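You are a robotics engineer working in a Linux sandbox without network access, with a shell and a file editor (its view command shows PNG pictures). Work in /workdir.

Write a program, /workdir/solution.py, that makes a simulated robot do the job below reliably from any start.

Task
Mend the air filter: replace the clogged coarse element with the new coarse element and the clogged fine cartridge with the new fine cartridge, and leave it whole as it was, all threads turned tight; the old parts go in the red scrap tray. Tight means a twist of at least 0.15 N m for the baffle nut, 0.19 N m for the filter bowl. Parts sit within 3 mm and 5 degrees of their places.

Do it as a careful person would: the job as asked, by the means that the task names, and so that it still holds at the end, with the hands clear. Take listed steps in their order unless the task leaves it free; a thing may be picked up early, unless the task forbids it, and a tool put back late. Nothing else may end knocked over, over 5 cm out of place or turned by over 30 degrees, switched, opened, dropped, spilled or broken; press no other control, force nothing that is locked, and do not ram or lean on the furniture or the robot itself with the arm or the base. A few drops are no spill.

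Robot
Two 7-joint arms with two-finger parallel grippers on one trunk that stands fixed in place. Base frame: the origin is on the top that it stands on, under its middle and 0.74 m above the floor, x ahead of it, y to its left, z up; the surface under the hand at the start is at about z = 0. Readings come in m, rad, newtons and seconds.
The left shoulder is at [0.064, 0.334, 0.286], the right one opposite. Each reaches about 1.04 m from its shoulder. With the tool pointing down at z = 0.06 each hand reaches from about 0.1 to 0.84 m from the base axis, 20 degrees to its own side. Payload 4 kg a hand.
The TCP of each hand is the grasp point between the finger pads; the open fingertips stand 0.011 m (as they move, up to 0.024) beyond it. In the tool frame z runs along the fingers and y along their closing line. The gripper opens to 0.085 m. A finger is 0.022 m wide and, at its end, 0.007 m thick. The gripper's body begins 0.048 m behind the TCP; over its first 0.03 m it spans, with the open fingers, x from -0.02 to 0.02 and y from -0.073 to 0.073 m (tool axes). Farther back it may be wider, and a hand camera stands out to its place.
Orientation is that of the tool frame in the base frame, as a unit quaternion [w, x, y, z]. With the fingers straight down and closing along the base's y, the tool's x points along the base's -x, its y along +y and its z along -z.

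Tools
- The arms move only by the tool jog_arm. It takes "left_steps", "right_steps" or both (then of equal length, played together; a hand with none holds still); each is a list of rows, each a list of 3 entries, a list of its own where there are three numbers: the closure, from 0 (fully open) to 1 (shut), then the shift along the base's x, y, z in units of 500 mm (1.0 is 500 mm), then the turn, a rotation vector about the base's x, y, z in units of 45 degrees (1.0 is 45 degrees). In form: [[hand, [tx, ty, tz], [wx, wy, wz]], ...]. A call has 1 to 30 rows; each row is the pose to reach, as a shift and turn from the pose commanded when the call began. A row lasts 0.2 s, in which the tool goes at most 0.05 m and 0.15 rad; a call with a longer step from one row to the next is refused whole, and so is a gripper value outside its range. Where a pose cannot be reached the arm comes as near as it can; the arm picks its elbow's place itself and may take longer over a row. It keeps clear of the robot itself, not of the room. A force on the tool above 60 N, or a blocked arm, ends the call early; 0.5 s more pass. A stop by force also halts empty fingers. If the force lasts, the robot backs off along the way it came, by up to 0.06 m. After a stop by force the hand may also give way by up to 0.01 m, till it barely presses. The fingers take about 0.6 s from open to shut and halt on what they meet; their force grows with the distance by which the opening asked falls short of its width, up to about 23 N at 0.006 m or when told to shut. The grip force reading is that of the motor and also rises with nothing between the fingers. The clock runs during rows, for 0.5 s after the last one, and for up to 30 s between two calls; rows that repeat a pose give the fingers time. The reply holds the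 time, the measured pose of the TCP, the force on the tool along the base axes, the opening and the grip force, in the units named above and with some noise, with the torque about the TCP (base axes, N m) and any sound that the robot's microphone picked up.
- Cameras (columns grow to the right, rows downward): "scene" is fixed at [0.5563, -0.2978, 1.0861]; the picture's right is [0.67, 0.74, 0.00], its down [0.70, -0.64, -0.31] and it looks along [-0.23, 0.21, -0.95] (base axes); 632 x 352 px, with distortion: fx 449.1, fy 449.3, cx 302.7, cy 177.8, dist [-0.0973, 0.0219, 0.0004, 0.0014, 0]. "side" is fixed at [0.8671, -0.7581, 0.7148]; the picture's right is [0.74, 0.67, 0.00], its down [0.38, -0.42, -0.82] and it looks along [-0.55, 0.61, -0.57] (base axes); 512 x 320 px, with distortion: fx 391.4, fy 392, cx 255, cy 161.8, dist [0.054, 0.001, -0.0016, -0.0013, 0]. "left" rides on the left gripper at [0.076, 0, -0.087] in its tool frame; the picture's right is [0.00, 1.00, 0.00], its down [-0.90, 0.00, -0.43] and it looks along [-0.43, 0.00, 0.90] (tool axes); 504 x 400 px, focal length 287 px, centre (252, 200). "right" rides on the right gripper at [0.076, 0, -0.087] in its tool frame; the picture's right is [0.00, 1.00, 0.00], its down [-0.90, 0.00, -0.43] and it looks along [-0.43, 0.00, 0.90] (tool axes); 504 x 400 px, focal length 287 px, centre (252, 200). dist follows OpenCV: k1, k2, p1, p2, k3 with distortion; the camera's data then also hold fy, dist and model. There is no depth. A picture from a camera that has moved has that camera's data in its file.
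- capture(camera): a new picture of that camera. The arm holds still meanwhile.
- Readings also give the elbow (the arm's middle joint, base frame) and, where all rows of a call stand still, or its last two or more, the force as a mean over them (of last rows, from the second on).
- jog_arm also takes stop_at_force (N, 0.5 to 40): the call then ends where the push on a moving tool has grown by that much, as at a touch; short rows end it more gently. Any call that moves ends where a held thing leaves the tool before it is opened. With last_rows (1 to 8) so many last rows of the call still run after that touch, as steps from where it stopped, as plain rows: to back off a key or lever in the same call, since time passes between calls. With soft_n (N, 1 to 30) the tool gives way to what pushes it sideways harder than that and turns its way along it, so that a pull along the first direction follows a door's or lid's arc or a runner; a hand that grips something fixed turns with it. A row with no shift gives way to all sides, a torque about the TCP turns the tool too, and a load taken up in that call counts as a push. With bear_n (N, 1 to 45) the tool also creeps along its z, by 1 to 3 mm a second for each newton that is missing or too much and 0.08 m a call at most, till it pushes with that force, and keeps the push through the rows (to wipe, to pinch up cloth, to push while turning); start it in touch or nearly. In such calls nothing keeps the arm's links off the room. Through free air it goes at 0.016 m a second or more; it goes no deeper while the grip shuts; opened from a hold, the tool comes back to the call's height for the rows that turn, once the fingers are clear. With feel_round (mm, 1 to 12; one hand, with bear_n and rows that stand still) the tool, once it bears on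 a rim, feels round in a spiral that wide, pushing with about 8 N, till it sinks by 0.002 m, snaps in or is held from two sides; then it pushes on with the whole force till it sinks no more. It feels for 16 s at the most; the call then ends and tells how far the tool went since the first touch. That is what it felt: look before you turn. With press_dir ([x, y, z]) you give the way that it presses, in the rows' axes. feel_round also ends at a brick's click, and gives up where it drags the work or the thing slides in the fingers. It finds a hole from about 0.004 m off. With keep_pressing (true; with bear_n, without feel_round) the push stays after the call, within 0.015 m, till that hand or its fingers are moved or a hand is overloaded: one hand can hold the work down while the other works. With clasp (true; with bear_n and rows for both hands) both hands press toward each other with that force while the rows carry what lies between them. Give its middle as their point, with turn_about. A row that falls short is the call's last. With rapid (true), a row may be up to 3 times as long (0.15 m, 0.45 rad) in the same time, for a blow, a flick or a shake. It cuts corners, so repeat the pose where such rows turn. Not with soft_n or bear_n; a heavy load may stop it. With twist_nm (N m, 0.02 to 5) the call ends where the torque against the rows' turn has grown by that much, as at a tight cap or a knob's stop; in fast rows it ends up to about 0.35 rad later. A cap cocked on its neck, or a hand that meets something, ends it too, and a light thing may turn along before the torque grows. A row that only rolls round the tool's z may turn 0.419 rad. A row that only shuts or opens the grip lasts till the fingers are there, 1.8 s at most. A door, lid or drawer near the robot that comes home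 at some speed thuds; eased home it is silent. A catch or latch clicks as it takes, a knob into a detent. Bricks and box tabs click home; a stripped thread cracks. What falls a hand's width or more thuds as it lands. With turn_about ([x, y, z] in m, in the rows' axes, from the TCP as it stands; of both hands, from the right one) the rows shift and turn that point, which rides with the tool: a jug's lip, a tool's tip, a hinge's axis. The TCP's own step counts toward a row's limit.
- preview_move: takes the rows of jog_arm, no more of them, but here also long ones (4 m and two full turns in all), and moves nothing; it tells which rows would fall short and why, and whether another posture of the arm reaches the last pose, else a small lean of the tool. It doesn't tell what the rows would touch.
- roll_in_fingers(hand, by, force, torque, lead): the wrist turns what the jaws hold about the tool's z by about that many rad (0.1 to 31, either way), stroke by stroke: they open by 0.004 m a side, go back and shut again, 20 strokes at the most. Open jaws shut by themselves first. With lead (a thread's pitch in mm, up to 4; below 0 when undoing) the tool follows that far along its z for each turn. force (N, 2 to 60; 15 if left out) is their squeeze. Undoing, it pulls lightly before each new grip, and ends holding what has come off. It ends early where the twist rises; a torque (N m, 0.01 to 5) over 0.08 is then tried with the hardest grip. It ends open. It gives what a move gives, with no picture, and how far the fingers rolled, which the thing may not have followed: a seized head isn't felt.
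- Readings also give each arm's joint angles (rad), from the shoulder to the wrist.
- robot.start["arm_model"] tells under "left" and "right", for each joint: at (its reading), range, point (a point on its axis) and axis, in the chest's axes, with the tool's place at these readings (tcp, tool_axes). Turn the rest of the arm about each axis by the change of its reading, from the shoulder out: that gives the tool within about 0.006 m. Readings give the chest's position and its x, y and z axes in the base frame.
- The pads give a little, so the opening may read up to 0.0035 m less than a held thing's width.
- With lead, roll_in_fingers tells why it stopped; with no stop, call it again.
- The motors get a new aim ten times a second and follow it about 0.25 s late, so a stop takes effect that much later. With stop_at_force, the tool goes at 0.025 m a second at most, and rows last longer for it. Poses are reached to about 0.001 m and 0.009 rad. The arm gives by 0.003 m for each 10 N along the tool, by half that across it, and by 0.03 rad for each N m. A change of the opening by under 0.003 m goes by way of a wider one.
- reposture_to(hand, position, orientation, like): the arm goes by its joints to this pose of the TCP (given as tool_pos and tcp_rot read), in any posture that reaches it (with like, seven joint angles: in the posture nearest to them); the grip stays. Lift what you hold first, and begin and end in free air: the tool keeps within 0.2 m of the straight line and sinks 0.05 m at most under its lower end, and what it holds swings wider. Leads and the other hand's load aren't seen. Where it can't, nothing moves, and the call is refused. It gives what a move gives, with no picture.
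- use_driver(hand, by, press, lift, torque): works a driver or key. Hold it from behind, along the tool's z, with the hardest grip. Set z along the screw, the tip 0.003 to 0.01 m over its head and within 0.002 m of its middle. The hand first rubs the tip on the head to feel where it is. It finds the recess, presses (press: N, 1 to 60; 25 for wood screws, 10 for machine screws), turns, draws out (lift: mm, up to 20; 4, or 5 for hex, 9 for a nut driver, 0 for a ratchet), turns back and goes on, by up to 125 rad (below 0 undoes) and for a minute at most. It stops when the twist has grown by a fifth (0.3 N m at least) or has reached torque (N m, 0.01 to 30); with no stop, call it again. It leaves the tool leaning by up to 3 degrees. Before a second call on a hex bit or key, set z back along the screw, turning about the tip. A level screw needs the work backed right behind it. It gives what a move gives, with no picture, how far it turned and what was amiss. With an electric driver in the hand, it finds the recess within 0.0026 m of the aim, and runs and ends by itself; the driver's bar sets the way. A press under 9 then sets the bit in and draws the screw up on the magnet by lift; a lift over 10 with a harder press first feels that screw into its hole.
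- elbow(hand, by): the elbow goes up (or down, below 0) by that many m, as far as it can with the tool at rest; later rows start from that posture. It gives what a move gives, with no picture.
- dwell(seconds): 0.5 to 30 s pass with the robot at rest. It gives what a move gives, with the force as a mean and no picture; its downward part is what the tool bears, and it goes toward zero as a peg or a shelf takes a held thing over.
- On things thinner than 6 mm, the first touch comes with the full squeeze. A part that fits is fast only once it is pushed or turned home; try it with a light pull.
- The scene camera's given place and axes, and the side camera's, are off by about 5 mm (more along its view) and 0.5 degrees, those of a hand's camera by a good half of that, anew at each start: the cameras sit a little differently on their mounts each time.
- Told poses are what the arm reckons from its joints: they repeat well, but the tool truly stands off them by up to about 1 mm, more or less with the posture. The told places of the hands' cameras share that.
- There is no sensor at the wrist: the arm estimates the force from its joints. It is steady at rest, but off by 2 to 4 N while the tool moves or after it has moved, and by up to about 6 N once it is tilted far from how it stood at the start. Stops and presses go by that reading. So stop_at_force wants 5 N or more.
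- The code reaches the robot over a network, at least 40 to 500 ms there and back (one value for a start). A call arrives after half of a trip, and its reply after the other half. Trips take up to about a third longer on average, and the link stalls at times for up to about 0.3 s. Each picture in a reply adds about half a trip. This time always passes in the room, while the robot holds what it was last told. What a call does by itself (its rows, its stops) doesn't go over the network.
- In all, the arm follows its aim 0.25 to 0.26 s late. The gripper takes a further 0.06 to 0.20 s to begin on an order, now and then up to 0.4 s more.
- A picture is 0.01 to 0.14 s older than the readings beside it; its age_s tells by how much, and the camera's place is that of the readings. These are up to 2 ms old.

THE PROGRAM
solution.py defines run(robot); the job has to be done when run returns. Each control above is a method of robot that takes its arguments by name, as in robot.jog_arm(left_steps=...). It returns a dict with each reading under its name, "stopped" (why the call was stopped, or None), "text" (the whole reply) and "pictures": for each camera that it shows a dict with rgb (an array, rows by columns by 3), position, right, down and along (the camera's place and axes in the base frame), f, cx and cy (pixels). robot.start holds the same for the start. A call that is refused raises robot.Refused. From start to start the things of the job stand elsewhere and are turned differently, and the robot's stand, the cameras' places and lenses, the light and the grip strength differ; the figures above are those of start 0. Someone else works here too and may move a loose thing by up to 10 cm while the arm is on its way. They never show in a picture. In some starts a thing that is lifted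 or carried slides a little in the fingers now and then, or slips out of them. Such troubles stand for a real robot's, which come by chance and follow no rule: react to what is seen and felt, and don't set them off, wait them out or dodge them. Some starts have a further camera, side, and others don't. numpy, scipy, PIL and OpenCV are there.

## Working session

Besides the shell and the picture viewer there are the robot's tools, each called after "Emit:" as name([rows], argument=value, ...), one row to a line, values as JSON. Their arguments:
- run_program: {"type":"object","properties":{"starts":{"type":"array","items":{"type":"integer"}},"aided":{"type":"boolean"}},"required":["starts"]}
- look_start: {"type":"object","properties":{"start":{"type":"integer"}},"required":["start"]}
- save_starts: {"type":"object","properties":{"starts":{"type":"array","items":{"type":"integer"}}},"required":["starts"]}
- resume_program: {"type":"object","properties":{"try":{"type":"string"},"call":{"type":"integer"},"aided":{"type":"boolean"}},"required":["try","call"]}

Start 0 reads:
t: 0.0
left_tool_pos: [0.4585, 0.0222, 0.4]
left_tcp_rot: [-0.001, 0.001, 1.0, 0.0]
left_contact_force: [0.0, 0.0, 0.0]
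left_wrist_torque: [0.0, 0.0, 0.0]
left_opening: 0.0851
left_gripper_force: 0.1
left_joint angles: [0.712, 0.478, 0.113, 0.934, -0.054, 1.735, 2.524]
left_elbow: [0.2101, 0.2071, 0.659]
right_tool_pos: [0.461, -0.402, 0.3623]
right_tcp_rot: [0.0, 0.001, 1.0, 0.0]
right_contact_force: [0.0, 0.0, 0.0]
right_wrist_torque: [0.0, 0.0, 0.0]
right_opening: 0.0851
right_gripper_force: 0.0
right_joint angles: [0.618, 0.34, 1.147, 1.449, -0.309, 1.55, -2.63]
right_elbow: [0.184, -0.253, 0.68]
chest position: [0.0001, 0.0001, 0.2858]
chest axes: [[1.0, -0.0002, 0.0], [0.0002, 1.0, 0.0], [0.0, 0.0, 1.0]]
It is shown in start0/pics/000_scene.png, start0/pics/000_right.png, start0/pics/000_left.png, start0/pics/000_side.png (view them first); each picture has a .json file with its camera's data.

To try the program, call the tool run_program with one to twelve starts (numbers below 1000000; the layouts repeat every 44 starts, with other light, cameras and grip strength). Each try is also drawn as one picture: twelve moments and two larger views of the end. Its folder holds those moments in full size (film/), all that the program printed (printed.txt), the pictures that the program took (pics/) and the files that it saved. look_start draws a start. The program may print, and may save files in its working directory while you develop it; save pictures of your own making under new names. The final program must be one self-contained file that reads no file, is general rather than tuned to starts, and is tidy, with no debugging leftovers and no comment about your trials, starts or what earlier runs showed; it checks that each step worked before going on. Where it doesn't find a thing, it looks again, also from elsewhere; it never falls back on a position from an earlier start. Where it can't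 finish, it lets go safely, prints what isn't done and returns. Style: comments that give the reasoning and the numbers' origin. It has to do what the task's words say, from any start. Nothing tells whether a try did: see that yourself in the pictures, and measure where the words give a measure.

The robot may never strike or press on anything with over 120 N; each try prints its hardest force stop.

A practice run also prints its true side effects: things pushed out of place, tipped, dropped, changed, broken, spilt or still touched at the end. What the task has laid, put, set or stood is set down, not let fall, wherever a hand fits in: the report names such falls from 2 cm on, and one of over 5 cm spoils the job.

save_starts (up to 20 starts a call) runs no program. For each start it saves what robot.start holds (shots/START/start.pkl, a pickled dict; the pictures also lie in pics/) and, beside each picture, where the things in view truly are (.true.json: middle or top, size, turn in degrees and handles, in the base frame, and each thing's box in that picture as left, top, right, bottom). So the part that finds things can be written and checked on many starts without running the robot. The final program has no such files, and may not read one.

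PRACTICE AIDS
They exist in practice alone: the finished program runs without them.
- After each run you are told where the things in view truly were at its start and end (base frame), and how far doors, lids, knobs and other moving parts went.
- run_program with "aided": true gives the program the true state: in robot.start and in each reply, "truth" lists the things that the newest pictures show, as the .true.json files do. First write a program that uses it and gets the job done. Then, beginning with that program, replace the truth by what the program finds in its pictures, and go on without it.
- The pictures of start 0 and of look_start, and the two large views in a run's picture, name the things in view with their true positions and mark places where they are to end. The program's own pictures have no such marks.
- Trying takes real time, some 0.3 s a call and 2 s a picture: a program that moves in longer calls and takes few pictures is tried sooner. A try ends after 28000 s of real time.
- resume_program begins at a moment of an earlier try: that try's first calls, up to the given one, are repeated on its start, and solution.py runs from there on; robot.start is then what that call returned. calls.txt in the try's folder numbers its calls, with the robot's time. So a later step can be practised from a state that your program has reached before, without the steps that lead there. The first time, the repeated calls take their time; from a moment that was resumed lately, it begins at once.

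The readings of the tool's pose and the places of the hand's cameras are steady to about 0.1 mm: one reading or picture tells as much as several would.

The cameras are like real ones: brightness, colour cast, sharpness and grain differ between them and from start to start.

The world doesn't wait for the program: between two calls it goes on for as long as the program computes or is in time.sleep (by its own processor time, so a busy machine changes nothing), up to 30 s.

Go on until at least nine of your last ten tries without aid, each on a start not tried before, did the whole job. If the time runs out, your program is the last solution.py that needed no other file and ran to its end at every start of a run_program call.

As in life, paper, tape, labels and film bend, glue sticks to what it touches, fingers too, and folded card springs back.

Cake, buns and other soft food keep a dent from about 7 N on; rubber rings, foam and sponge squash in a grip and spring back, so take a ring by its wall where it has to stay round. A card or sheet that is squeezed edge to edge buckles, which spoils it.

```bash
cd /workdir; ls -laR . | head -50; cat start0/pics/*.json; nproc; free -g; python3 -V; python3 -c "import cv2, numpy, scipy; print(cv2.__version__, numpy.__version__, scipy.__version__)"
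```

```text
.:
total 16
drwxr-xr-x  4 agent agent 4096 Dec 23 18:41 .
drwxr-xr-x 22 root  root  4096 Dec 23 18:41 ..
drwxr-xr-x  2 agent agent 4096 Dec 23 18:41 pics
drwxr-xr-x  3 agent agent 4096 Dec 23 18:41 start0

./pics:
total 8
drwxr-xr-x 2 agent agent 4096 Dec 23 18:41 .
drwxr-xr-x 4 agent agent 4096 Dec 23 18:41 ..

./start0:
total 12
drwxr-xr-x 3 agent agent 4096 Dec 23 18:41 .
drwxr-xr-x 4 agent agent 4096 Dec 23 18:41 ..
drwxr-xr-x 2 agent agent 4096 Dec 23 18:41 pics

./start0/pics:
total 1040
drwxr-xr-x 2 agent agent   4096 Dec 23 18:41 .
drwxr-xr-x 3 agent agent   4096 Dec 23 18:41 ..
-rw-r--r-- 1 agent agent    195 Jan  1  1970 000_left.json
-rw-r--r-- 1 agent agent 246626 Jan  1  1970 000_left.png
-rw-r--r-- 1 agent agent    196 Jan  1  1970 000_right.json
-rw-r--r-- 1 agent agent 215781 Jan  1  1970 000_right.png
-rw-r--r-- 1 agent agent    275 Jan  1  1970 000_scene.json
-rw-r--r-- 1 agent agent 304270 Jan  1  1970 000_scene.png
-rw-r--r-- 1 agent agent    275 Jan  1  1970 000_side.json
-rw-r--r-- 1 agent agent 262627 Jan  1  1970 000_side.png
{"position": [0.3816, 0.0213, 0.4867], "right": [0.0016, 1.0, 0.0017], "down": [0.9035, -0.0021, 0.4286], "along": [0.4286, 0.0009, -0.9035], "f": 287.3, "cx": 252.0, "cy": 200.0, "age_s": 0.102}{"position": [0.3845, -0.4018, 0.4485], "right": [0.0018, 1.0, 0.0003], "down": [0.9028, -0.0018, 0.4301], "along": [0.4301, -0.0004, -0.9028], "f": 287.3, "cx": 252.0, "cy": 200.0, "age_s": 0.09}{"position": [0.5563, -0.2978, 1.0861], "right": [0.6712, 0.7413, 0.0], "down": [0.7038, -0.6372, -0.314], "along": [-0.2328, 0.2107, -0.9494], "f": 449.1, "cx": 302.7, "cy": 177.8, "fy": 449.3, "dist": [-0.0973, 0.0219, 0.0004, 0.0014, 0], "model": "radial", "age_s": 0.108}{"position": [0.8671, -0.7581, 0.7148], "right": [0.7389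, 0.6738, 0.0], "down": [0.3831, -0.4201, -0.8227], "along": [-0.5543, 0.6079, -0.5685], "f": 391.4, "cx": 255.0, "cy": 161.8, "fy": 392.0, "dist": [0.054, 0.001, -0.0016, -0.0013, 0], "model": "radial", "age_s": 0.105}2
               total        used        free      shared  buff/cache   available
Mem:               3           0           3           0           0           3
Swap:              0           0           0
Python 3.13.15
4.12.0 2.3.5 1.16.1
```

View /workdir/start0/pics/000_scene.png

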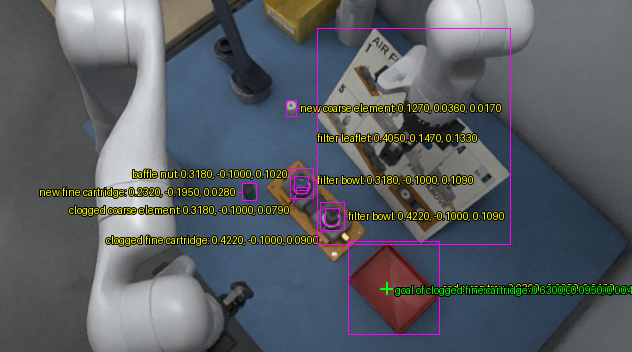

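View /workdir/start0/pics/000_side.png

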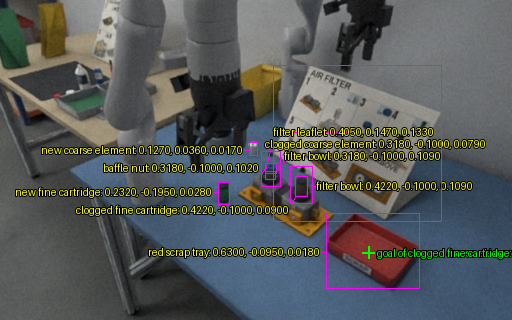

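View /workdir/start0/pics/000_left.png

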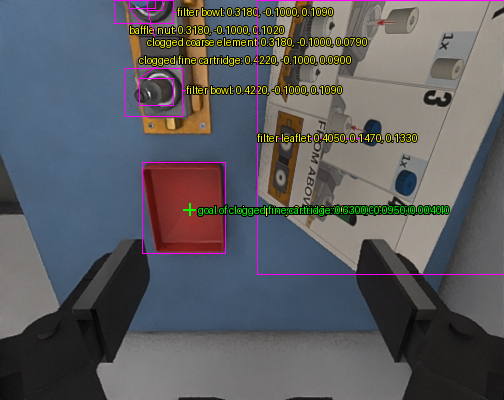

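View /workdir/start0/pics/000_right.png

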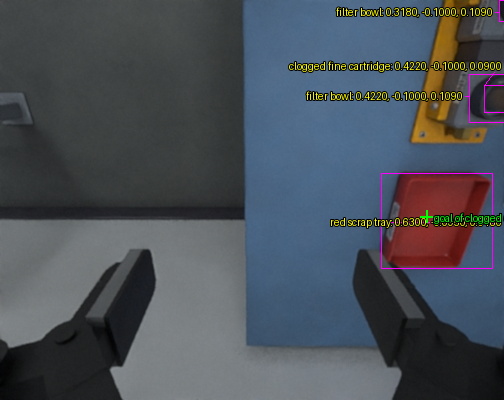

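Emit:
save_starts(starts=[0,1,2,3,4,5,6,7,8,9,10,11,12,13,14,15,16,17,18,19])

```text
shots/0: start.pkl, pics/000_scene.true.json, pics/000_right.true.json, pics/000_left.true.json, pics/000_side.true.json
shots/1: start.pkl, pics/000_scene.true.json, pics/000_right.true.json, pics/000_left.true.json, pics/000_side.true.json
shots/2: start.pkl, pics/000_scene.true.json, pics/000_right.true.json, pics/000_left.true.json, pics/000_side.true.json
shots/3: start.pkl, pics/000_scene.true.json, pics/000_right.true.json, pics/000_left.true.json, pics/000_side.true.json
shots/4: start.pkl, pics/000_scene.true.json, pics/000_right.true.json, pics/000_left.true.json, pics/000_side.true.json
shots/5: start.pkl, pics/000_scene.true.json, pics/000_right.true.json, pics/000_left.true.json, pics/000_side.true.json
shots/6: start.pkl, pics/000_scene.true.json, pics/000_right.true.json, pics/000_left.true.json, pics/000_side.true.json
shots/7: start.pkl, pics/000_scene.true.json, pics/000_right.true.json, pics/000_left.true.json, pics/000_side.true.json
shots/8: start.pkl, pics/000_scene.true.json, pics/000_right.true.json, pics/000_left.true.json, pics/000_side.true.json
shots/9: start.pkl, pics/000_scene.true.json, pics/000_right.true.json, pics/000_left.true.json, pics/000_side.true.json
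shots/10: start.pkl, pics/000_scene.true.json, pics/000_right.true.json, pics/000_left.true.json, pics/000_side.true.json
shots/11: start.pkl, pics/000_scene.true.json, pics/000_right.true.json, pics/000_left.true.json, pics/000_side.true.json
shots/12: start.pkl, pics/000_scene.true.json, pics/000_right.true.json, pics/000_left.true.json, pics/000_side.true.json
shots/13: start.pkl, pics/000_scene.true.json, pics/000_right.true.json, pics/000_left.true.json, pics/000_side.true.json
shots/14: start.pkl, pics/000_scene.true.json, pics/000_right.true.json, pics/000_left.true.json, pics/000_side.true.json
shots/15: start.pkl, pics/000_scene.true.json, pics/000_right.true.json, pics/000_left.true.json, pics/000_side.true.json
shots/16: start.pkl, pics/000_scene.true.json, pics/000_right.true.json, pics/000_left.true.json, pics/000_side.true.json
shots/17: start.pkl, pics/000_scene.true.json, pics/000_right.true.json, pics/000_left.true.json, pics/000_side.true.json
shots/18: start.pkl, pics/000_scene.true.json, pics/000_right.true.json, pics/000_left.true.json, pics/000_side.true.json
shots/19: start.pkl, pics/000_scene.true.json, pics/000_right.true.json, pics/000_left.true.json, pics/000_side.true.json
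```

Emit:
save_starts(starts=[20,21,22,23,24,25,26,27,28,29,30,31,32,33,34,35,36,37,38,39])

```text
shots/20: start.pkl, pics/000_scene.true.json, pics/000_right.true.json, pics/000_left.true.json, pics/000_side.true.json
shots/21: start.pkl, pics/000_scene.true.json, pics/000_right.true.json, pics/000_left.true.json, pics/000_side.true.json
shots/22: start.pkl, pics/000_scene.true.json, pics/000_right.true.json, pics/000_left.true.json, pics/000_side.true.json
shots/23: start.pkl, pics/000_scene.true.json, pics/000_right.true.json, pics/000_left.true.json, pics/000_side.true.json
shots/24: start.pkl, pics/000_scene.true.json, pics/000_right.true.json, pics/000_left.true.json, pics/000_side.true.json
shots/25: start.pkl, pics/000_scene.true.json, pics/000_right.true.json, pics/000_left.true.json, pics/000_side.true.json
shots/26: start.pkl, pics/000_scene.true.json, pics/000_right.true.json, pics/000_left.true.json, pics/000_side.true.json
shots/27: start.pkl, pics/000_scene.true.json, pics/000_right.true.json, pics/000_left.true.json, pics/000_side.true.json
shots/28: start.pkl, pics/000_scene.true.json, pics/000_right.true.json, pics/000_left.true.json, pics/000_side.true.json
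shots/29: start.pkl, pics/000_scene.true.json, pics/000_right.true.json, pics/000_left.true.json, pics/000_side.true.json
shots/30: start.pkl, pics/000_scene.true.json, pics/000_right.true.json, pics/000_left.true.json, pics/000_side.true.json
shots/31: start.pkl, pics/000_scene.true.json, pics/000_right.true.json, pics/000_left.true.json, pics/000_side.true.json
shots/32: start.pkl, pics/000_scene.true.json, pics/000_right.true.json, pics/000_left.true.json, pics/000_side.true.json
shots/33: start.pkl, pics/000_scene.true.json, pics/000_right.true.json, pics/000_left.true.json, pics/000_side.true.json
shots/34: start.pkl, pics/000_scene.true.json, pics/000_right.true.json, pics/000_left.true.json, pics/000_side.true.json
shots/35: start.pkl, pics/000_scene.true.json, pics/000_right.true.json, pics/000_left.true.json, pics/000_side.true.json
shots/36: start.pkl, pics/000_scene.true.json, pics/000_right.true.json, pics/000_left.true.json, pics/000_side.true.json
shots/37: start.pkl, pics/000_scene.true.json, pics/000_right.true.json, pics/000_left.true.json, pics/000_side.true.json
shots/38: start.pkl, pics/000_scene.true.json, pics/000_right.true.json, pics/000_left.true.json, pics/000_side.true.json
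shots/39: start.pkl, pics/000_scene.true.json, pics/000_right.true.json, pics/000_left.true.json, pics/000_side.true.json
```

Emit:
save_starts(starts=[40,41,42,43,44,45,46,47])

```text
shots/40: start.pkl, pics/000_scene.true.json, pics/000_right.true.json, pics/000_left.true.json, pics/000_side.true.json
shots/41: start.pkl, pics/000_scene.true.json, pics/000_right.true.json, pics/000_left.true.json, pics/000_side.true.json
shots/42: start.pkl, pics/000_scene.true.json, pics/000_right.true.json, pics/000_left.true.json, pics/000_side.true.json
shots/43: start.pkl, pics/000_scene.true.json, pics/000_right.true.json, pics/000_left.true.json, pics/000_side.true.json
shots/44: start.pkl, pics/000_scene.true.json, pics/000_right.true.json, pics/000_left.true.json, pics/000_side.true.json
shots/45: start.pkl, pics/000_scene.true.json, pics/000_right.true.json, pics/000_left.true.json, pics/000_side.true.json
shots/46: start.pkl, pics/000_scene.true.json, pics/000_right.true.json, pics/000_left.true.json, pics/000_side.true.json
shots/47: start.pkl, pics/000_scene.true.json, pics/000_right.true.json, pics/000_left.true.json, pics/000_side.true.json
```

```bash
cd /workdir; ls shots/0 shots/0/pics; cat shots/0/pics/000_scene.true.json; echo; python3 -c "
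import pickle,numpy as np
s=pickle.load(open('shots/0/start.pkl','rb'))
for k,v in s.items():
    if k=='pictures':
        for c,p in v.items(): print(c,{a:(b if a!='rgb' else b.shape) for a,b in p.items()})
    else: print(k,v)
"
```

```text
shots/0:
pics
start.pkl

shots/0/pics:
000_left.json
000_left.png
000_left.true.json
000_right.json
000_right.png
000_right.true.json
000_scene.json
000_scene.png
000_scene.true.json
000_side.json
000_side.png
000_side.true.json
{"time_s": 0.0, "things": [{"name": "new coarse element", "centre": [0.127, 0.036, 0.017], "size": [0.026, 0.026, 0.034], "yaw": 44.0, "tilt": 0, "foot_top_z": [0.0, 0.034], "box": [286, 100, 296, 116]}, {"name": "new fine cartridge", "centre": [0.232, -0.195, 0.028], "size": [0.028, 0.028, 0.055], "yaw": -66.0, "tilt": 0, "foot_top_z": [0.0, 0.055], "box": [242, 183, 256, 200]}, {"name": "baffle nut", "centre": [0.318, -0.1, 0.102], "size": [0.031, 0.031, 0.013], "yaw": 0.0, "tilt": 0, "foot_top_z": [0.096, 0.109], "box": [294, 176, 308, 190]}, {"name": "filter bowl", "centre": [0.318, -0.1, 0.109], "size": [0.052, 0.051, 0.094], "yaw": 0.0, "tilt": 0, "foot_top_z": [0.062, 0.156], "box": [290, 168, 313, 198]}, {"name": "filter bowl", "centre": [0.422, -0.1, 0.109], "size": [0.052, 0.051, 0.094], "yaw": 0.0, "tilt": 0, "foot_top_z": [0.062, 0.156], "box": [320, 202, 344, 230]}, {"name": "clogged coarse element", "centre": [0.318, -0.1, 0.079], "size": [0.026, 0.026, 0.034], "yaw": 0.0, "tilt": 0, "foot_top_z": [0.062, 0.096], "box": [296, 187, 307, 193]}, {"name": "clogged fine cartridge", "centre": [0.422, -0.1, 0.09], "size": [0.028, 0.028, 0.055], "yaw": 0.0, "tilt": 0, "foot_top_z": [0.062, 0.117], "box": [325, 208, 339, 225]}, {"name": "red scrap tray", "top": [0.63, -0.095, 0.004], "size": [0.16, 0.12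], "yaw": 0.0}, {"name": "filter leaflet", "centre": [0.405, 0.147, 0.133], "size": [0.42, 0.193, 0.265], "yaw": -6.0, "tilt": 0, "foot_top_z": [0.0, 0.265], "box": [317, 28, 510, 244]}, {"name": "red scrap tray", "centre": [0.63, -0.095, 0.018], "size": [0.17, 0.13, 0.035], "yaw": 0.0, "tilt": 0, "foot_top_z": [0.0, 0.035], "box": [348, 241, 439, 334]}]}
stopped None
text t: 0.0
left_tool_pos: [0.4585, 0.0222, 0.4]
left_tcp_rot: [-0.001, 0.001, 1.0, 0.0]
left_contact_force: [0.0, 0.0, 0.0]
left_wrist_torque: [0.0, 0.0, 0.0]
left_opening: 0.0851
left_gripper_force: 0.1
left_joint angles: [0.712, 0.478, 0.113, 0.934, -0.054, 1.735, 2.524]
left_elbow: [0.2101, 0.2071, 0.659]
right_tool_pos: [0.461, -0.402, 0.3623]
right_tcp_rot: [0.0, 0.001, 1.0, 0.0]
right_contact_force: [0.0, 0.0, 0.0]
right_wrist_torque: [0.0, 0.0, 0.0]
right_opening: 0.0851
right_gripper_force: 0.0
right_joint angles: [0.618, 0.34, 1.147, 1.449, -0.309, 1.55, -2.63]
right_elbow: [0.184, -0.253, 0.68]
chest position: [0.0001, 0.0001, 0.2858]
chest axes: [[1.0, -0.0002, 0.0], [0.0002, 1.0, 0.0], [0.0, 0.0, 1.0]]
t 0.0
left_tool_pos [0.4585, 0.0222, 0.4]
left_tcp_rot [-0.001, 0.001, 1.0, 0.0]
left_contact_force [0.0, 0.0, 0.0]
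left_wrist_torque [0.0, 0.0, 0.0]
left_opening 0.0851
left_gripper_force 0.1
left_joint angles [0.712, 0.478, 0.113, 0.934, -0.054, 1.735, 2.524]
left_elbow [0.2101, 0.2071, 0.659]
right_tool_pos [0.461, -0.402, 0.3623]
right_tcp_rot [0.0, 0.001, 1.0, 0.0]
right_contact_force [0.0, 0.0, 0.0]
right_wrist_torque [0.0, 0.0, 0.0]
right_opening 0.0851
right_gripper_force 0.0
right_joint angles [0.618, 0.34, 1.147, 1.449, -0.309, 1.55, -2.63]
right_elbow [0.184, -0.253, 0.68]
chest position [0.0001, 0.0001, 0.2858]
chest axes [[1.0, -0.0002, 0.0], [0.0002, 1.0, 0.0], [0.0, 0.0, 1.0]]
scene {'position': array([ 0.5563, -0.2978,  1.0861]), 'right': array([0.6712, 0.7413, 0.    ]), 'down': array([ 0.7038, -0.6372, -0.314 ]), 'along': array([-0.2328,  0.2107, -0.9494]), 'f': 449.1, 'cx': 302.7, 'cy': 177.8, 'fy': 449.3, 'dist': array([-0.0973,  0.0219,  0.0004,  0.0014,  0.    ]), 'model': 'radial', 'age_s': 0.108, 'rgb': (352, 632, 3)}
right {'position': array([ 0.3845, -0.4018,  0.4485]), 'right': array([1.8e-03, 1.0e+00, 3.0e-04]), 'down': array([ 0.9028, -0.0018,  0.4301]), 'along': array([ 4.301e-01, -4.000e-04, -9.028e-01]), 'f': 287.3, 'cx': 252.0, 'cy': 200.0, 'age_s': 0.09, 'rgb': (400, 504, 3)}
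left {'position': array([0.3816, 0.0213, 0.4867]), 'right': array([0.0016, 1.    , 0.0017]), 'down': array([ 0.9035, -0.0021,  0.4286]), 'along': array([ 4.286e-01,  9.000e-04, -9.035e-01]), 'f': 287.3, 'cx': 252.0, 'cy': 200.0, 'age_s': 0.102, 'rgb': (400, 504, 3)}
side {'position': array([ 0.8671, -0.7581,  0.7148]), 'right': array([0.7389, 0.6738, 0.    ]), 'down': array([ 0.3831, -0.4201, -0.8227]), 'along': array([-0.5543,  0.6079, -0.5685]), 'f': 391.4, 'cx': 255.0, 'cy': 161.8, 'fy': 392.0, 'dist': array([ 0.054 ,  0.001 , -0.0016, -0.0013,  0.    ]), 'model': 'radial', 'age_s': 0.105, 'rgb': (320, 512, 3)}
arm_model {'left': {'at': [0.71192, 0.47752, 0.11414, 0.93393, -0.05376, 1.73503, 2.52392], 'range': [[-3.05433, 3.05433], [-2.19911, 2.19911], [-3.05433, 3.05433], [0.03491, 2.53073], [-3.05433, 3.05433], [-2.04204, 2.04204], [-3.05433, 3.05433]], 'point': [[0.06, 0.33, -0.1283], [0.0635, 0.3341, 0.0], [0.1409, 0.2757, 0.1869], [0.2104, 0.2074, 0.3734], [0.3743, 0.0828, 0.4066], [0.4594, 0.022, 0.4237], [0.4589, 0.022, 0.2563]], 'axis': [[0.0, 0.0, -1.0], [0.6532, 0.7572, 0.0], [0.3479, -0.3002, 0.8882], [0.5723, 0.8183, 0.0524], [0.8039, -0.5725, 0.1611], [0.5802, 0.8145, -0.0007], [-0.0024, 0.0008, -1.0]], 'slides': [False, False, False, False, False, False, False], 'tcp': [0.4585, 0.0221, 0.1142], 'tool_axes': [[-1.0, 0.0014, 0.0024], [0.0014, 1.0, 0.0008], [-0.0024, 0.0008, -1.0]]}, 'right': {'at': [0.61697, 0.34086, 1.14651, 1.44897, -0.30892, 1.54915, -2.62934], 'range': [[-3.05433, 3.05433], [-2.19911, 2.19911], [-3.05433, 3.05433], [0.03491, 2.53073], [-3.05433, 3.05433], [-2.04204, 2.04204], [-3.05433, 3.05433]], 'point': [[0.06, -0.33, -0.1283], [0.0631, -0.3344, 0.0], [0.1242, -0.2989, 0.1983], [0.1845, -0.2529, 0.3947], [0.3689, -0.35, 0.3881], [0.4612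, -0.4019, 0.3858], [0.4611, -0.4019, 0.2183]], 'axis': [[0.0, 0.0, 1.0], [-0.5786, 0.8156, 0.0], [-0.2726, -0.1934, -0.9425], [0.4624, 0.8327, -0.3046], [-0.8706, 0.4915, 0.022], [0.4916, 0.8708, -0.0007], [0.0007, 0.0005, 1.0]], 'slides': [False, False, False, False, False, False, False], 'tcp': [0.4611, -0.4019, 0.0763], 'tool_axes': [[-1.0, 0.0017, 0.0007], [0.0017, 1.0, -0.0005], [-0.0007, -0.0005, -1.0]]}}
```

```bash
cd /workdir; cat > lay.py <<'E'
import json,pickle,numpy as np,glob
for i in range(48):
    s=pickle.load(open(f'shots/{i}/start.pkl','rb'))
    th={}
    for f in glob.glob(f'shots/{i}/pics/*.true.json'):
        for t in json.load(open(f))['things']:
            if 'centre' in t: th[(t['name'],tuple(t['centre']))]=t
    print('==',i,list(s['pictures']),s['left_tool_pos'],s['right_tool_pos'],s['chest position'], s['pictures']['scene']['position'])
    for k in sorted(th):
        t=th[k]; print('   ',t['name'],t['centre'],t['size'],t['yaw'],t['tilt'])
E
python3 lay.py | head -130
```

```text
== 0 ['scene', 'right', 'left', 'side'] [0.4585, 0.0222, 0.4] [0.461, -0.402, 0.3623] [0.0001, 0.0001, 0.2858] [ 0.5563 -0.2978  1.0861]
    baffle nut [0.318, -0.1, 0.102] [0.031, 0.031, 0.013] 0.0 0
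    clogged coarse element [0.318, -0.1, 0.079] [0.026, 0.026, 0.034] 0.0 0
    clogged fine cartridge [0.422, -0.1, 0.09] [0.028, 0.028, 0.055] 0.0 0
    filter bowl [0.318, -0.1, 0.109] [0.052, 0.051, 0.094] 0.0 0
    filter bowl [0.422, -0.1, 0.109] [0.052, 0.051, 0.094] 0.0 0
    filter leaflet [0.405, 0.147, 0.133] [0.42, 0.193, 0.265] -6.0 0
    new coarse element [0.127, 0.036, 0.017] [0.026, 0.026, 0.034] 44.0 0
    new fine cartridge [0.232, -0.195, 0.028] [0.028, 0.028, 0.055] -66.0 0
    red scrap tray [0.63, -0.095, 0.018] [0.17, 0.13, 0.035] 0.0 0
== 1 ['scene', 'right', 'left', 'side'] [0.3625, 0.101, 0.3811] [0.4009, -0.2264, 0.3594] [-0.0001, -0.0001, 0.2856] [-0.0928  0.1329  1.0331]
    baffle nut [0.2, -0.018, 0.102] [0.031, 0.031, 0.013] -90.0 0
    clogged coarse element [0.2, -0.018, 0.079] [0.026, 0.026, 0.034] -90.0 0
    clogged fine cartridge [0.2, -0.122, 0.09] [0.028, 0.028, 0.055] -90.0 0
    filter bowl [0.2, -0.122, 0.109] [0.052, 0.051, 0.094] -90.0 0
    filter bowl [0.2, -0.018, 0.109] [0.052, 0.051, 0.094] -90.0 0
    filter leaflet [0.488, -0.097, 0.133] [0.42, 0.193, 0.265] -87.0 0
    new coarse element [0.09, 0.148, 0.017] [0.026, 0.026, 0.034] -34.0 0
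    new fine cartridge [0.107, 0.258, 0.028] [0.028, 0.028, 0.055] 112.0 0
    red scrap tray [0.205, -0.33, 0.018] [0.17, 0.13, 0.035] -90.0 0
== 2 ['scene', 'right', 'left', 'side'] [0.4109, 0.2067, 0.3732] [0.3632, -0.0968, 0.3781] [0.0001, 0.0002, 0.2858] [-0.0477 -0.0676  1.0156]
    baffle nut [0.2, 0.082, 0.102] [0.031, 0.031, 0.013] -90.0 0
    clogged coarse element [0.2, 0.082, 0.079] [0.026, 0.026, 0.034] -90.0 0
    clogged fine cartridge [0.2, -0.022, 0.09] [0.028, 0.028, 0.055] -90.0 0
    filter bowl [0.2, -0.022, 0.109] [0.052, 0.051, 0.094] -90.0 0
    filter bowl [0.2, 0.082, 0.109] [0.052, 0.051, 0.094] -90.0 0
    filter leaflet [0.512, -0.007, 0.133] [0.42, 0.193, 0.265] -83.0 0
    new coarse element [0.3, 0.085, 0.017] [0.026, 0.026, 0.034] -27.0 0
    new fine cartridge [0.148, 0.262, 0.028] [0.028, 0.028, 0.055] -126.0 0
    red scrap tray [0.205, -0.23, 0.018] [0.17, 0.13, 0.035] -90.0 0
== 3 ['scene', 'right', 'left', 'side'] [0.3631, 0.0992, 0.3757] [0.3641, -0.2808, 0.3546] [0.0, -0.0, 0.2859] [-0.0623  0.0945  1.0295]
    baffle nut [0.2, -0.018, 0.102] [0.031, 0.031, 0.013] -90.0 0
    clogged coarse element [0.2, -0.018, 0.079] [0.026, 0.026, 0.034] -90.0 0
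    clogged fine cartridge [0.2, -0.122, 0.09] [0.028, 0.028, 0.055] -90.0 0
    filter bowl [0.2, -0.122, 0.109] [0.052, 0.051, 0.094] -90.0 0
    filter bowl [0.2, -0.018, 0.109] [0.052, 0.051, 0.094] -90.0 0
    filter leaflet [0.489, -0.104, 0.133] [0.42, 0.193, 0.265] -103.0 0
    new coarse element [0.284, 0.215, 0.017] [0.026, 0.026, 0.034] 7.0 0
    new fine cartridge [0.196, 0.144, 0.028] [0.028, 0.028, 0.055] -71.0 0
    red scrap tray [0.205, -0.33, 0.018] [0.17, 0.13, 0.035] -90.0 0
== 4 ['scene', 'right', 'left', 'side'] [0.4043, 0.3645, 0.3932] [0.4584, -0.0396, 0.3598] [0.0, -0.0001, 0.2856] [-0.1174  0.1368  1.0736]
    baffle nut [0.2, 0.132, 0.102] [0.031, 0.031, 0.013] -90.0 0
    clogged coarse element [0.2, 0.132, 0.079] [0.026, 0.026, 0.034] -90.0 0
    clogged fine cartridge [0.2, 0.028, 0.09] [0.028, 0.028, 0.055] -90.0 0
    filter bowl [0.2, 0.028, 0.109] [0.052, 0.051, 0.094] -90.0 0
    filter bowl [0.2, 0.132, 0.109] [0.052, 0.051, 0.094] -90.0 0
    filter leaflet [0.5, 0.216, 0.133] [0.42, 0.193, 0.265] -94.0 0
    new coarse element [0.103, 0.139, 0.017] [0.026, 0.026, 0.034] 14.0 0
    new fine cartridge [0.203, 0.284, 0.028] [0.028, 0.028, 0.055] -131.0 0
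    parts bin [0.6, 0.54, 0.063] [0.15, 0.235, 0.125] -87.0 0
== 5 ['scene', 'right', 'left', 'side'] [0.3749, 0.0238, 0.4415] [0.3639, -0.2807, 0.3492] [-0.0002, 0.0, 0.2858] [ 0.4211 -0.276   1.0692]
    baffle nut [0.318, -0.1, 0.102] [0.031, 0.031, 0.013] 0.0 0
    clogged coarse element [0.318, -0.1, 0.079] [0.026, 0.026, 0.034] 0.0 0
    clogged fine cartridge [0.422, -0.1, 0.09] [0.028, 0.028, 0.055] 0.0 0
    filter bowl [0.318, -0.1, 0.109] [0.052, 0.051, 0.094] 0.0 0
    filter bowl [0.422, -0.1, 0.109] [0.052, 0.051, 0.094] 0.0 0
    filter leaflet [0.37, 0.248, 0.133] [0.42, 0.193, 0.265] 13.0 0
    new coarse element [0.1, -0.225, 0.017] [0.026, 0.026, 0.034] -110.0 0
    new fine cartridge [0.318, 0.043, 0.028] [0.028, 0.028, 0.055] 80.0 0
== 6 ['scene', 'right', 'left', 'side'] [0.3965, 0.4861, 0.3695] [0.4528, 0.079, 0.3112] [-0.0001, -0.0002, 0.2859] [-0.0984 -0.0127  1.0765]
    baffle nut [0.15, 0.132, 0.102] [0.031, 0.031, 0.013] -90.0 0
    clogged coarse element [0.15, 0.132, 0.079] [0.026, 0.026, 0.034] -90.0 0
    clogged fine cartridge [0.15, 0.028, 0.09] [0.028, 0.028, 0.055] -90.0 0
    filter bowl [0.15, 0.028, 0.109] [0.052, 0.051, 0.094] -90.0 0
    filter bowl [0.15, 0.132, 0.109] [0.052, 0.051, 0.094] -90.0 0
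    filter leaflet [0.456, 0.124, 0.133] [0.42, 0.193, 0.265] -82.0 0
    new coarse element [0.196, 0.358, 0.017] [0.026, 0.026, 0.034] 126.0 0
    new fine cartridge [0.166, 0.246, 0.028] [0.028, 0.028, 0.055] 106.0 0
    parts bin [0.55, 0.54, 0.063] [0.15, 0.235, 0.125] -87.0 0
== 7 ['scene', 'right', 'left', 'side'] [0.3756, 0.0204, 0.4415] [0.3438, -0.3058, 0.3886] [0.0, -0.0, 0.2858] [ 0.1069 -0.3501  1.0443]
    baffle nut [0.318, -0.1, 0.102] [0.031, 0.031, 0.013] 0.0 0
    clogged coarse element [0.318, -0.1, 0.079] [0.026, 0.026, 0.034] 0.0 0
    clogged fine cartridge [0.422, -0.1, 0.09] [0.028, 0.028, 0.055] 0.0 0
    filter bowl [0.318, -0.1, 0.109] [0.052, 0.051, 0.094] 0.0 0
    filter bowl [0.422, -0.1, 0.109] [0.052, 0.051, 0.094] 0.0 0
    filter leaflet [0.452, 0.125, 0.133] [0.42, 0.193, 0.265] -9.0 0
    new coarse element [0.184, -0.017, 0.017] [0.026, 0.026, 0.034] 53.0 0
    new fine cartridge [0.04, -0.166, 0.028] [0.028, 0.028, 0.055] -70.0 0
== 8 ['scene', 'right', 'left', 'side'] [0.3102, 0.3393, 0.423] [0.4594, -0.0156, 0.382] [0.0002, -0.0001, 0.2857] [ 0.0055 -0.2192  0.9966]
    baffle nut [0.15, 0.132, 0.102] [0.031, 0.031, 0.013] -90.0 0
    clogged coarse element [0.15, 0.132, 0.079] [0.026, 0.026, 0.034] -90.0 0
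    clogged fine cartridge [0.15, 0.028, 0.09] [0.028, 0.028, 0.055] -90.0 0
    filter bowl [0.15, 0.028, 0.109] [0.052, 0.051, 0.094] -90.0 0
    filter bowl [0.15, 0.132, 0.109] [0.052, 0.051, 0.094] -90.0 0
    filter leaflet [0.478, 0.042, 0.133] [0.42, 0.193, 0.265] -82.0 0
    new coarse element [0.281, 0.034, 0.017] [0.026, 0.026, 0.034] 154.0 0
    new fine cartridge [0.198, 0.247, 0.028] [0.028, 0.028, 0.055] -96.0 0
== 9 ['scene', 'right', 'left', 'side'] [0.3669, 0.0814, 0.4372] [0.3061, -0.2186, 0.4319] [-0.0001, -0.0, 0.2859] [ 0.6046 -0.4191  1.0217]
    baffle nut [0.318, -0.1, 0.102] [0.031, 0.031, 0.013] 0.0 0
    clogged coarse element [0.318, -0.1, 0.079] [0.026, 0.026, 0.034] 0.0 0
    clogged fine cartridge [0.422, -0.1, 0.09] [0.028, 0.028, 0.055] 0.0 0
    filter bowl [0.318, -0.1, 0.109] [0.052, 0.051, 0.094] 0.0 0
    filter bowl [0.422, -0.1, 0.109] [0.052, 0.051, 0.094] 0.0 0
    filter leaflet [0.489, 0.127, 0.133] [0.42, 0.193, 0.265] -2.0 0
    new coarse element [0.213, 0.015, 0.017] [0.026, 0.026, 0.034] -92.0 0
    new fine cartridge [0.268, -0.226, 0.028] [0.028, 0.028, 0.055] -82.0 0
== 10 ['scene', 'right', 'left', 'side'] [0.4159, 0.1969, 0.38] [0.3621, -0.1043, 0.4401] [-0.0001, 0.0001, 0.2856] [-0.1207  0.3849  1.3625]
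    baffle nut [0.2, 0.082, 0.102] [0.031, 0.031, 0.013] -90.0 0
    clogged coarse element [0.2, 0.082, 0.079] [0.026, 0.026, 0.034] -90.0 0
    clogged fine cartridge [0.2, -0.022, 0.09] [0.028, 0.028, 0.055] -90.0 0
    filter bowl [0.2, -0.022, 0.109] [0.052, 0.051, 0.094] -90.0 0
    filter bowl [0.2, 0.082, 0.109] [0.052, 0.051, 0.094] -90.0 0
    filter leaflet [0.49, -0.062, 0.133] [0.42, 0.193, 0.265] -102.0 0
    new coarse element [0.105, 0.089, 0.017] [0.026, 0.026, 0.034] -35.0 0
    new fine cartridge [0.003, 0.146, 0.028] [0.028, 0.028, 0.055] 89.0 0
== 11 ['scene', 'right', 'left', 'side'] [0.4556, 0.0616, 0.3705] [0.3149, -0.2065, 0.4125] [-0.0, -0.0001, 0.2858] [ 0.4937 -0.6431  1.3389]
    baffle nut [0.318, -0.1, 0.102] [0.031, 0.031, 0.013] 0.0 0
    clogged coarse element [0.318, -0.1, 0.079] [0.026, 0.026, 0.034] 0.0 0
    clogged fine cartridge [0.422, -0.1, 0.09] [0.028, 0.028, 0.055] 0.0 0
    filter bowl [0.318, -0.1, 0.109] [0.052, 0.051, 0.094] 0.0 0
    filter bowl [0.422, -0.1, 0.109] [0.052, 0.051, 0.094] 0.0 0
    filter leaflet [0.442, 0.173, 0.133] [0.42, 0.193, 0.265] 16.0 0
    new coarse element [0.497, -0.24, 0.017] [0.026, 0.026, 0.034] 164.0 0
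    new fine cartridge [0.111, -0.045, 0.028] [0.028, 0.028, 0.055] -153.0 0
    red scrap tray [0.63, -0.095, 0.018] [0.17, 0.13, 0.035] 0.0 0
== 12 ['scene', 'right', 'left', 'side'] [0.4583, 0.0364, 0.4113] [0.3393, -0.3102, 0.3789] [-0.0, 0.0001, 0.286] [ 0.1236 -0.4088  1.0514]
    baffle nut [0.318, -0.1, 0.102] [0.031, 0.031, 0.013] 0.0 0
    clogged coarse element [0.318, -0.1, 0.079] [0.026, 0.026, 0.034] 0.0 0
    clogged fine cartridge [0.422, -0.1, 0.09] [0.028, 0.028, 0.055] 0.0 0
    filter bowl [0.318, -0.1, 0.109] [0.052, 0.051, 0.094] 0.0 0
    filter bowl [0.422, -0.1, 0.109] [0.052, 0.051, 0.094] 0.0 0
    filter leaflet [0.45, 0.112, 0.133] [0.42, 0.193, 0.265] -8.0 0
    new coarse element [0.064, -0.225, 0.017] [0.026, 0.026, 0.034] 0.0 0
    new fine cartridge [0.144, 0.057, 0.028] [0.028, 0.028, 0.055] 134.0 0
== 13 ['scene', 'right', 'left', 'side'] [0.3422, 0.156, 0.4084] [0.3621, -0.1026, 0.412] [0.0, 0.0001, 0.2858] [-0.2077 -0.0243  1.3246]
    baffle nut [0.2, 0.082, 0.102] [0.031, 0.031, 0.013] -90.0 0
    clogged coarse element [0.2, 0.082, 0.079] [0.026, 0.026, 0.034] -90.0 0
    clogged fine cartridge [0.2, -0.022, 0.09] [0.028, 0.028, 0.055] -90.0 0
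    filter bowl [0.2, -0.022, 0.109] [0.052, 0.051, 0.094] -90.0 0
    filter bowl [0.2, 0.082, 0.109] [0.052, 0.051, 0.094] -90.0 0Traceback (most recent call last):
  File "/workdir/lay.py", line 10, in <module>
    t=th[k]; print('   ',t['name'],t['centre'],t['size'],t['yaw'],t['tilt'])
             ~~~~~^^^^^^^^^^^^^^^^^^^^^^^^^^^^^^^^^^^^^^^^^^^^^^^^^^^^^^^^^^
BrokenPipeError: [Errno 32] Broken pipe
```

```bash
cd /workdir; mkdir -p v; python3 -c "
import cv2,numpy as np
for k in range(3):
    ims=[cv2.imread(f'shots/{i}/pics/000_scene.png') for i in range(k*9,k*9+9)]
    print([i.shape for i in ims])
    ims=[cv2.resize(i,(632,352)) for i in ims]
    cv2.imwrite(f'v/m{k}.png',np.vstack([np.hstack(ims[j*3:j*3+3]) for j in range(3)]))
"
```

```text
[(352, 632, 3), (352, 632, 3), (352, 632, 3), (352, 632, 3), (352, 632, 3), (352, 632, 3), (352, 632, 3), (352, 632, 3), (352, 632, 3)]
[(352, 632, 3), (352, 632, 3), (352, 632, 3), (352, 632, 3), (352, 632, 3), (352, 632, 3), (352, 632, 3), (352, 632, 3), (352, 632, 3)]
[(352, 632, 3), (352, 632, 3), (352, 632, 3), (352, 632, 3), (352, 632, 3), (352, 632, 3), (352, 632, 3), (352, 632, 3), (352, 632, 3)]
```

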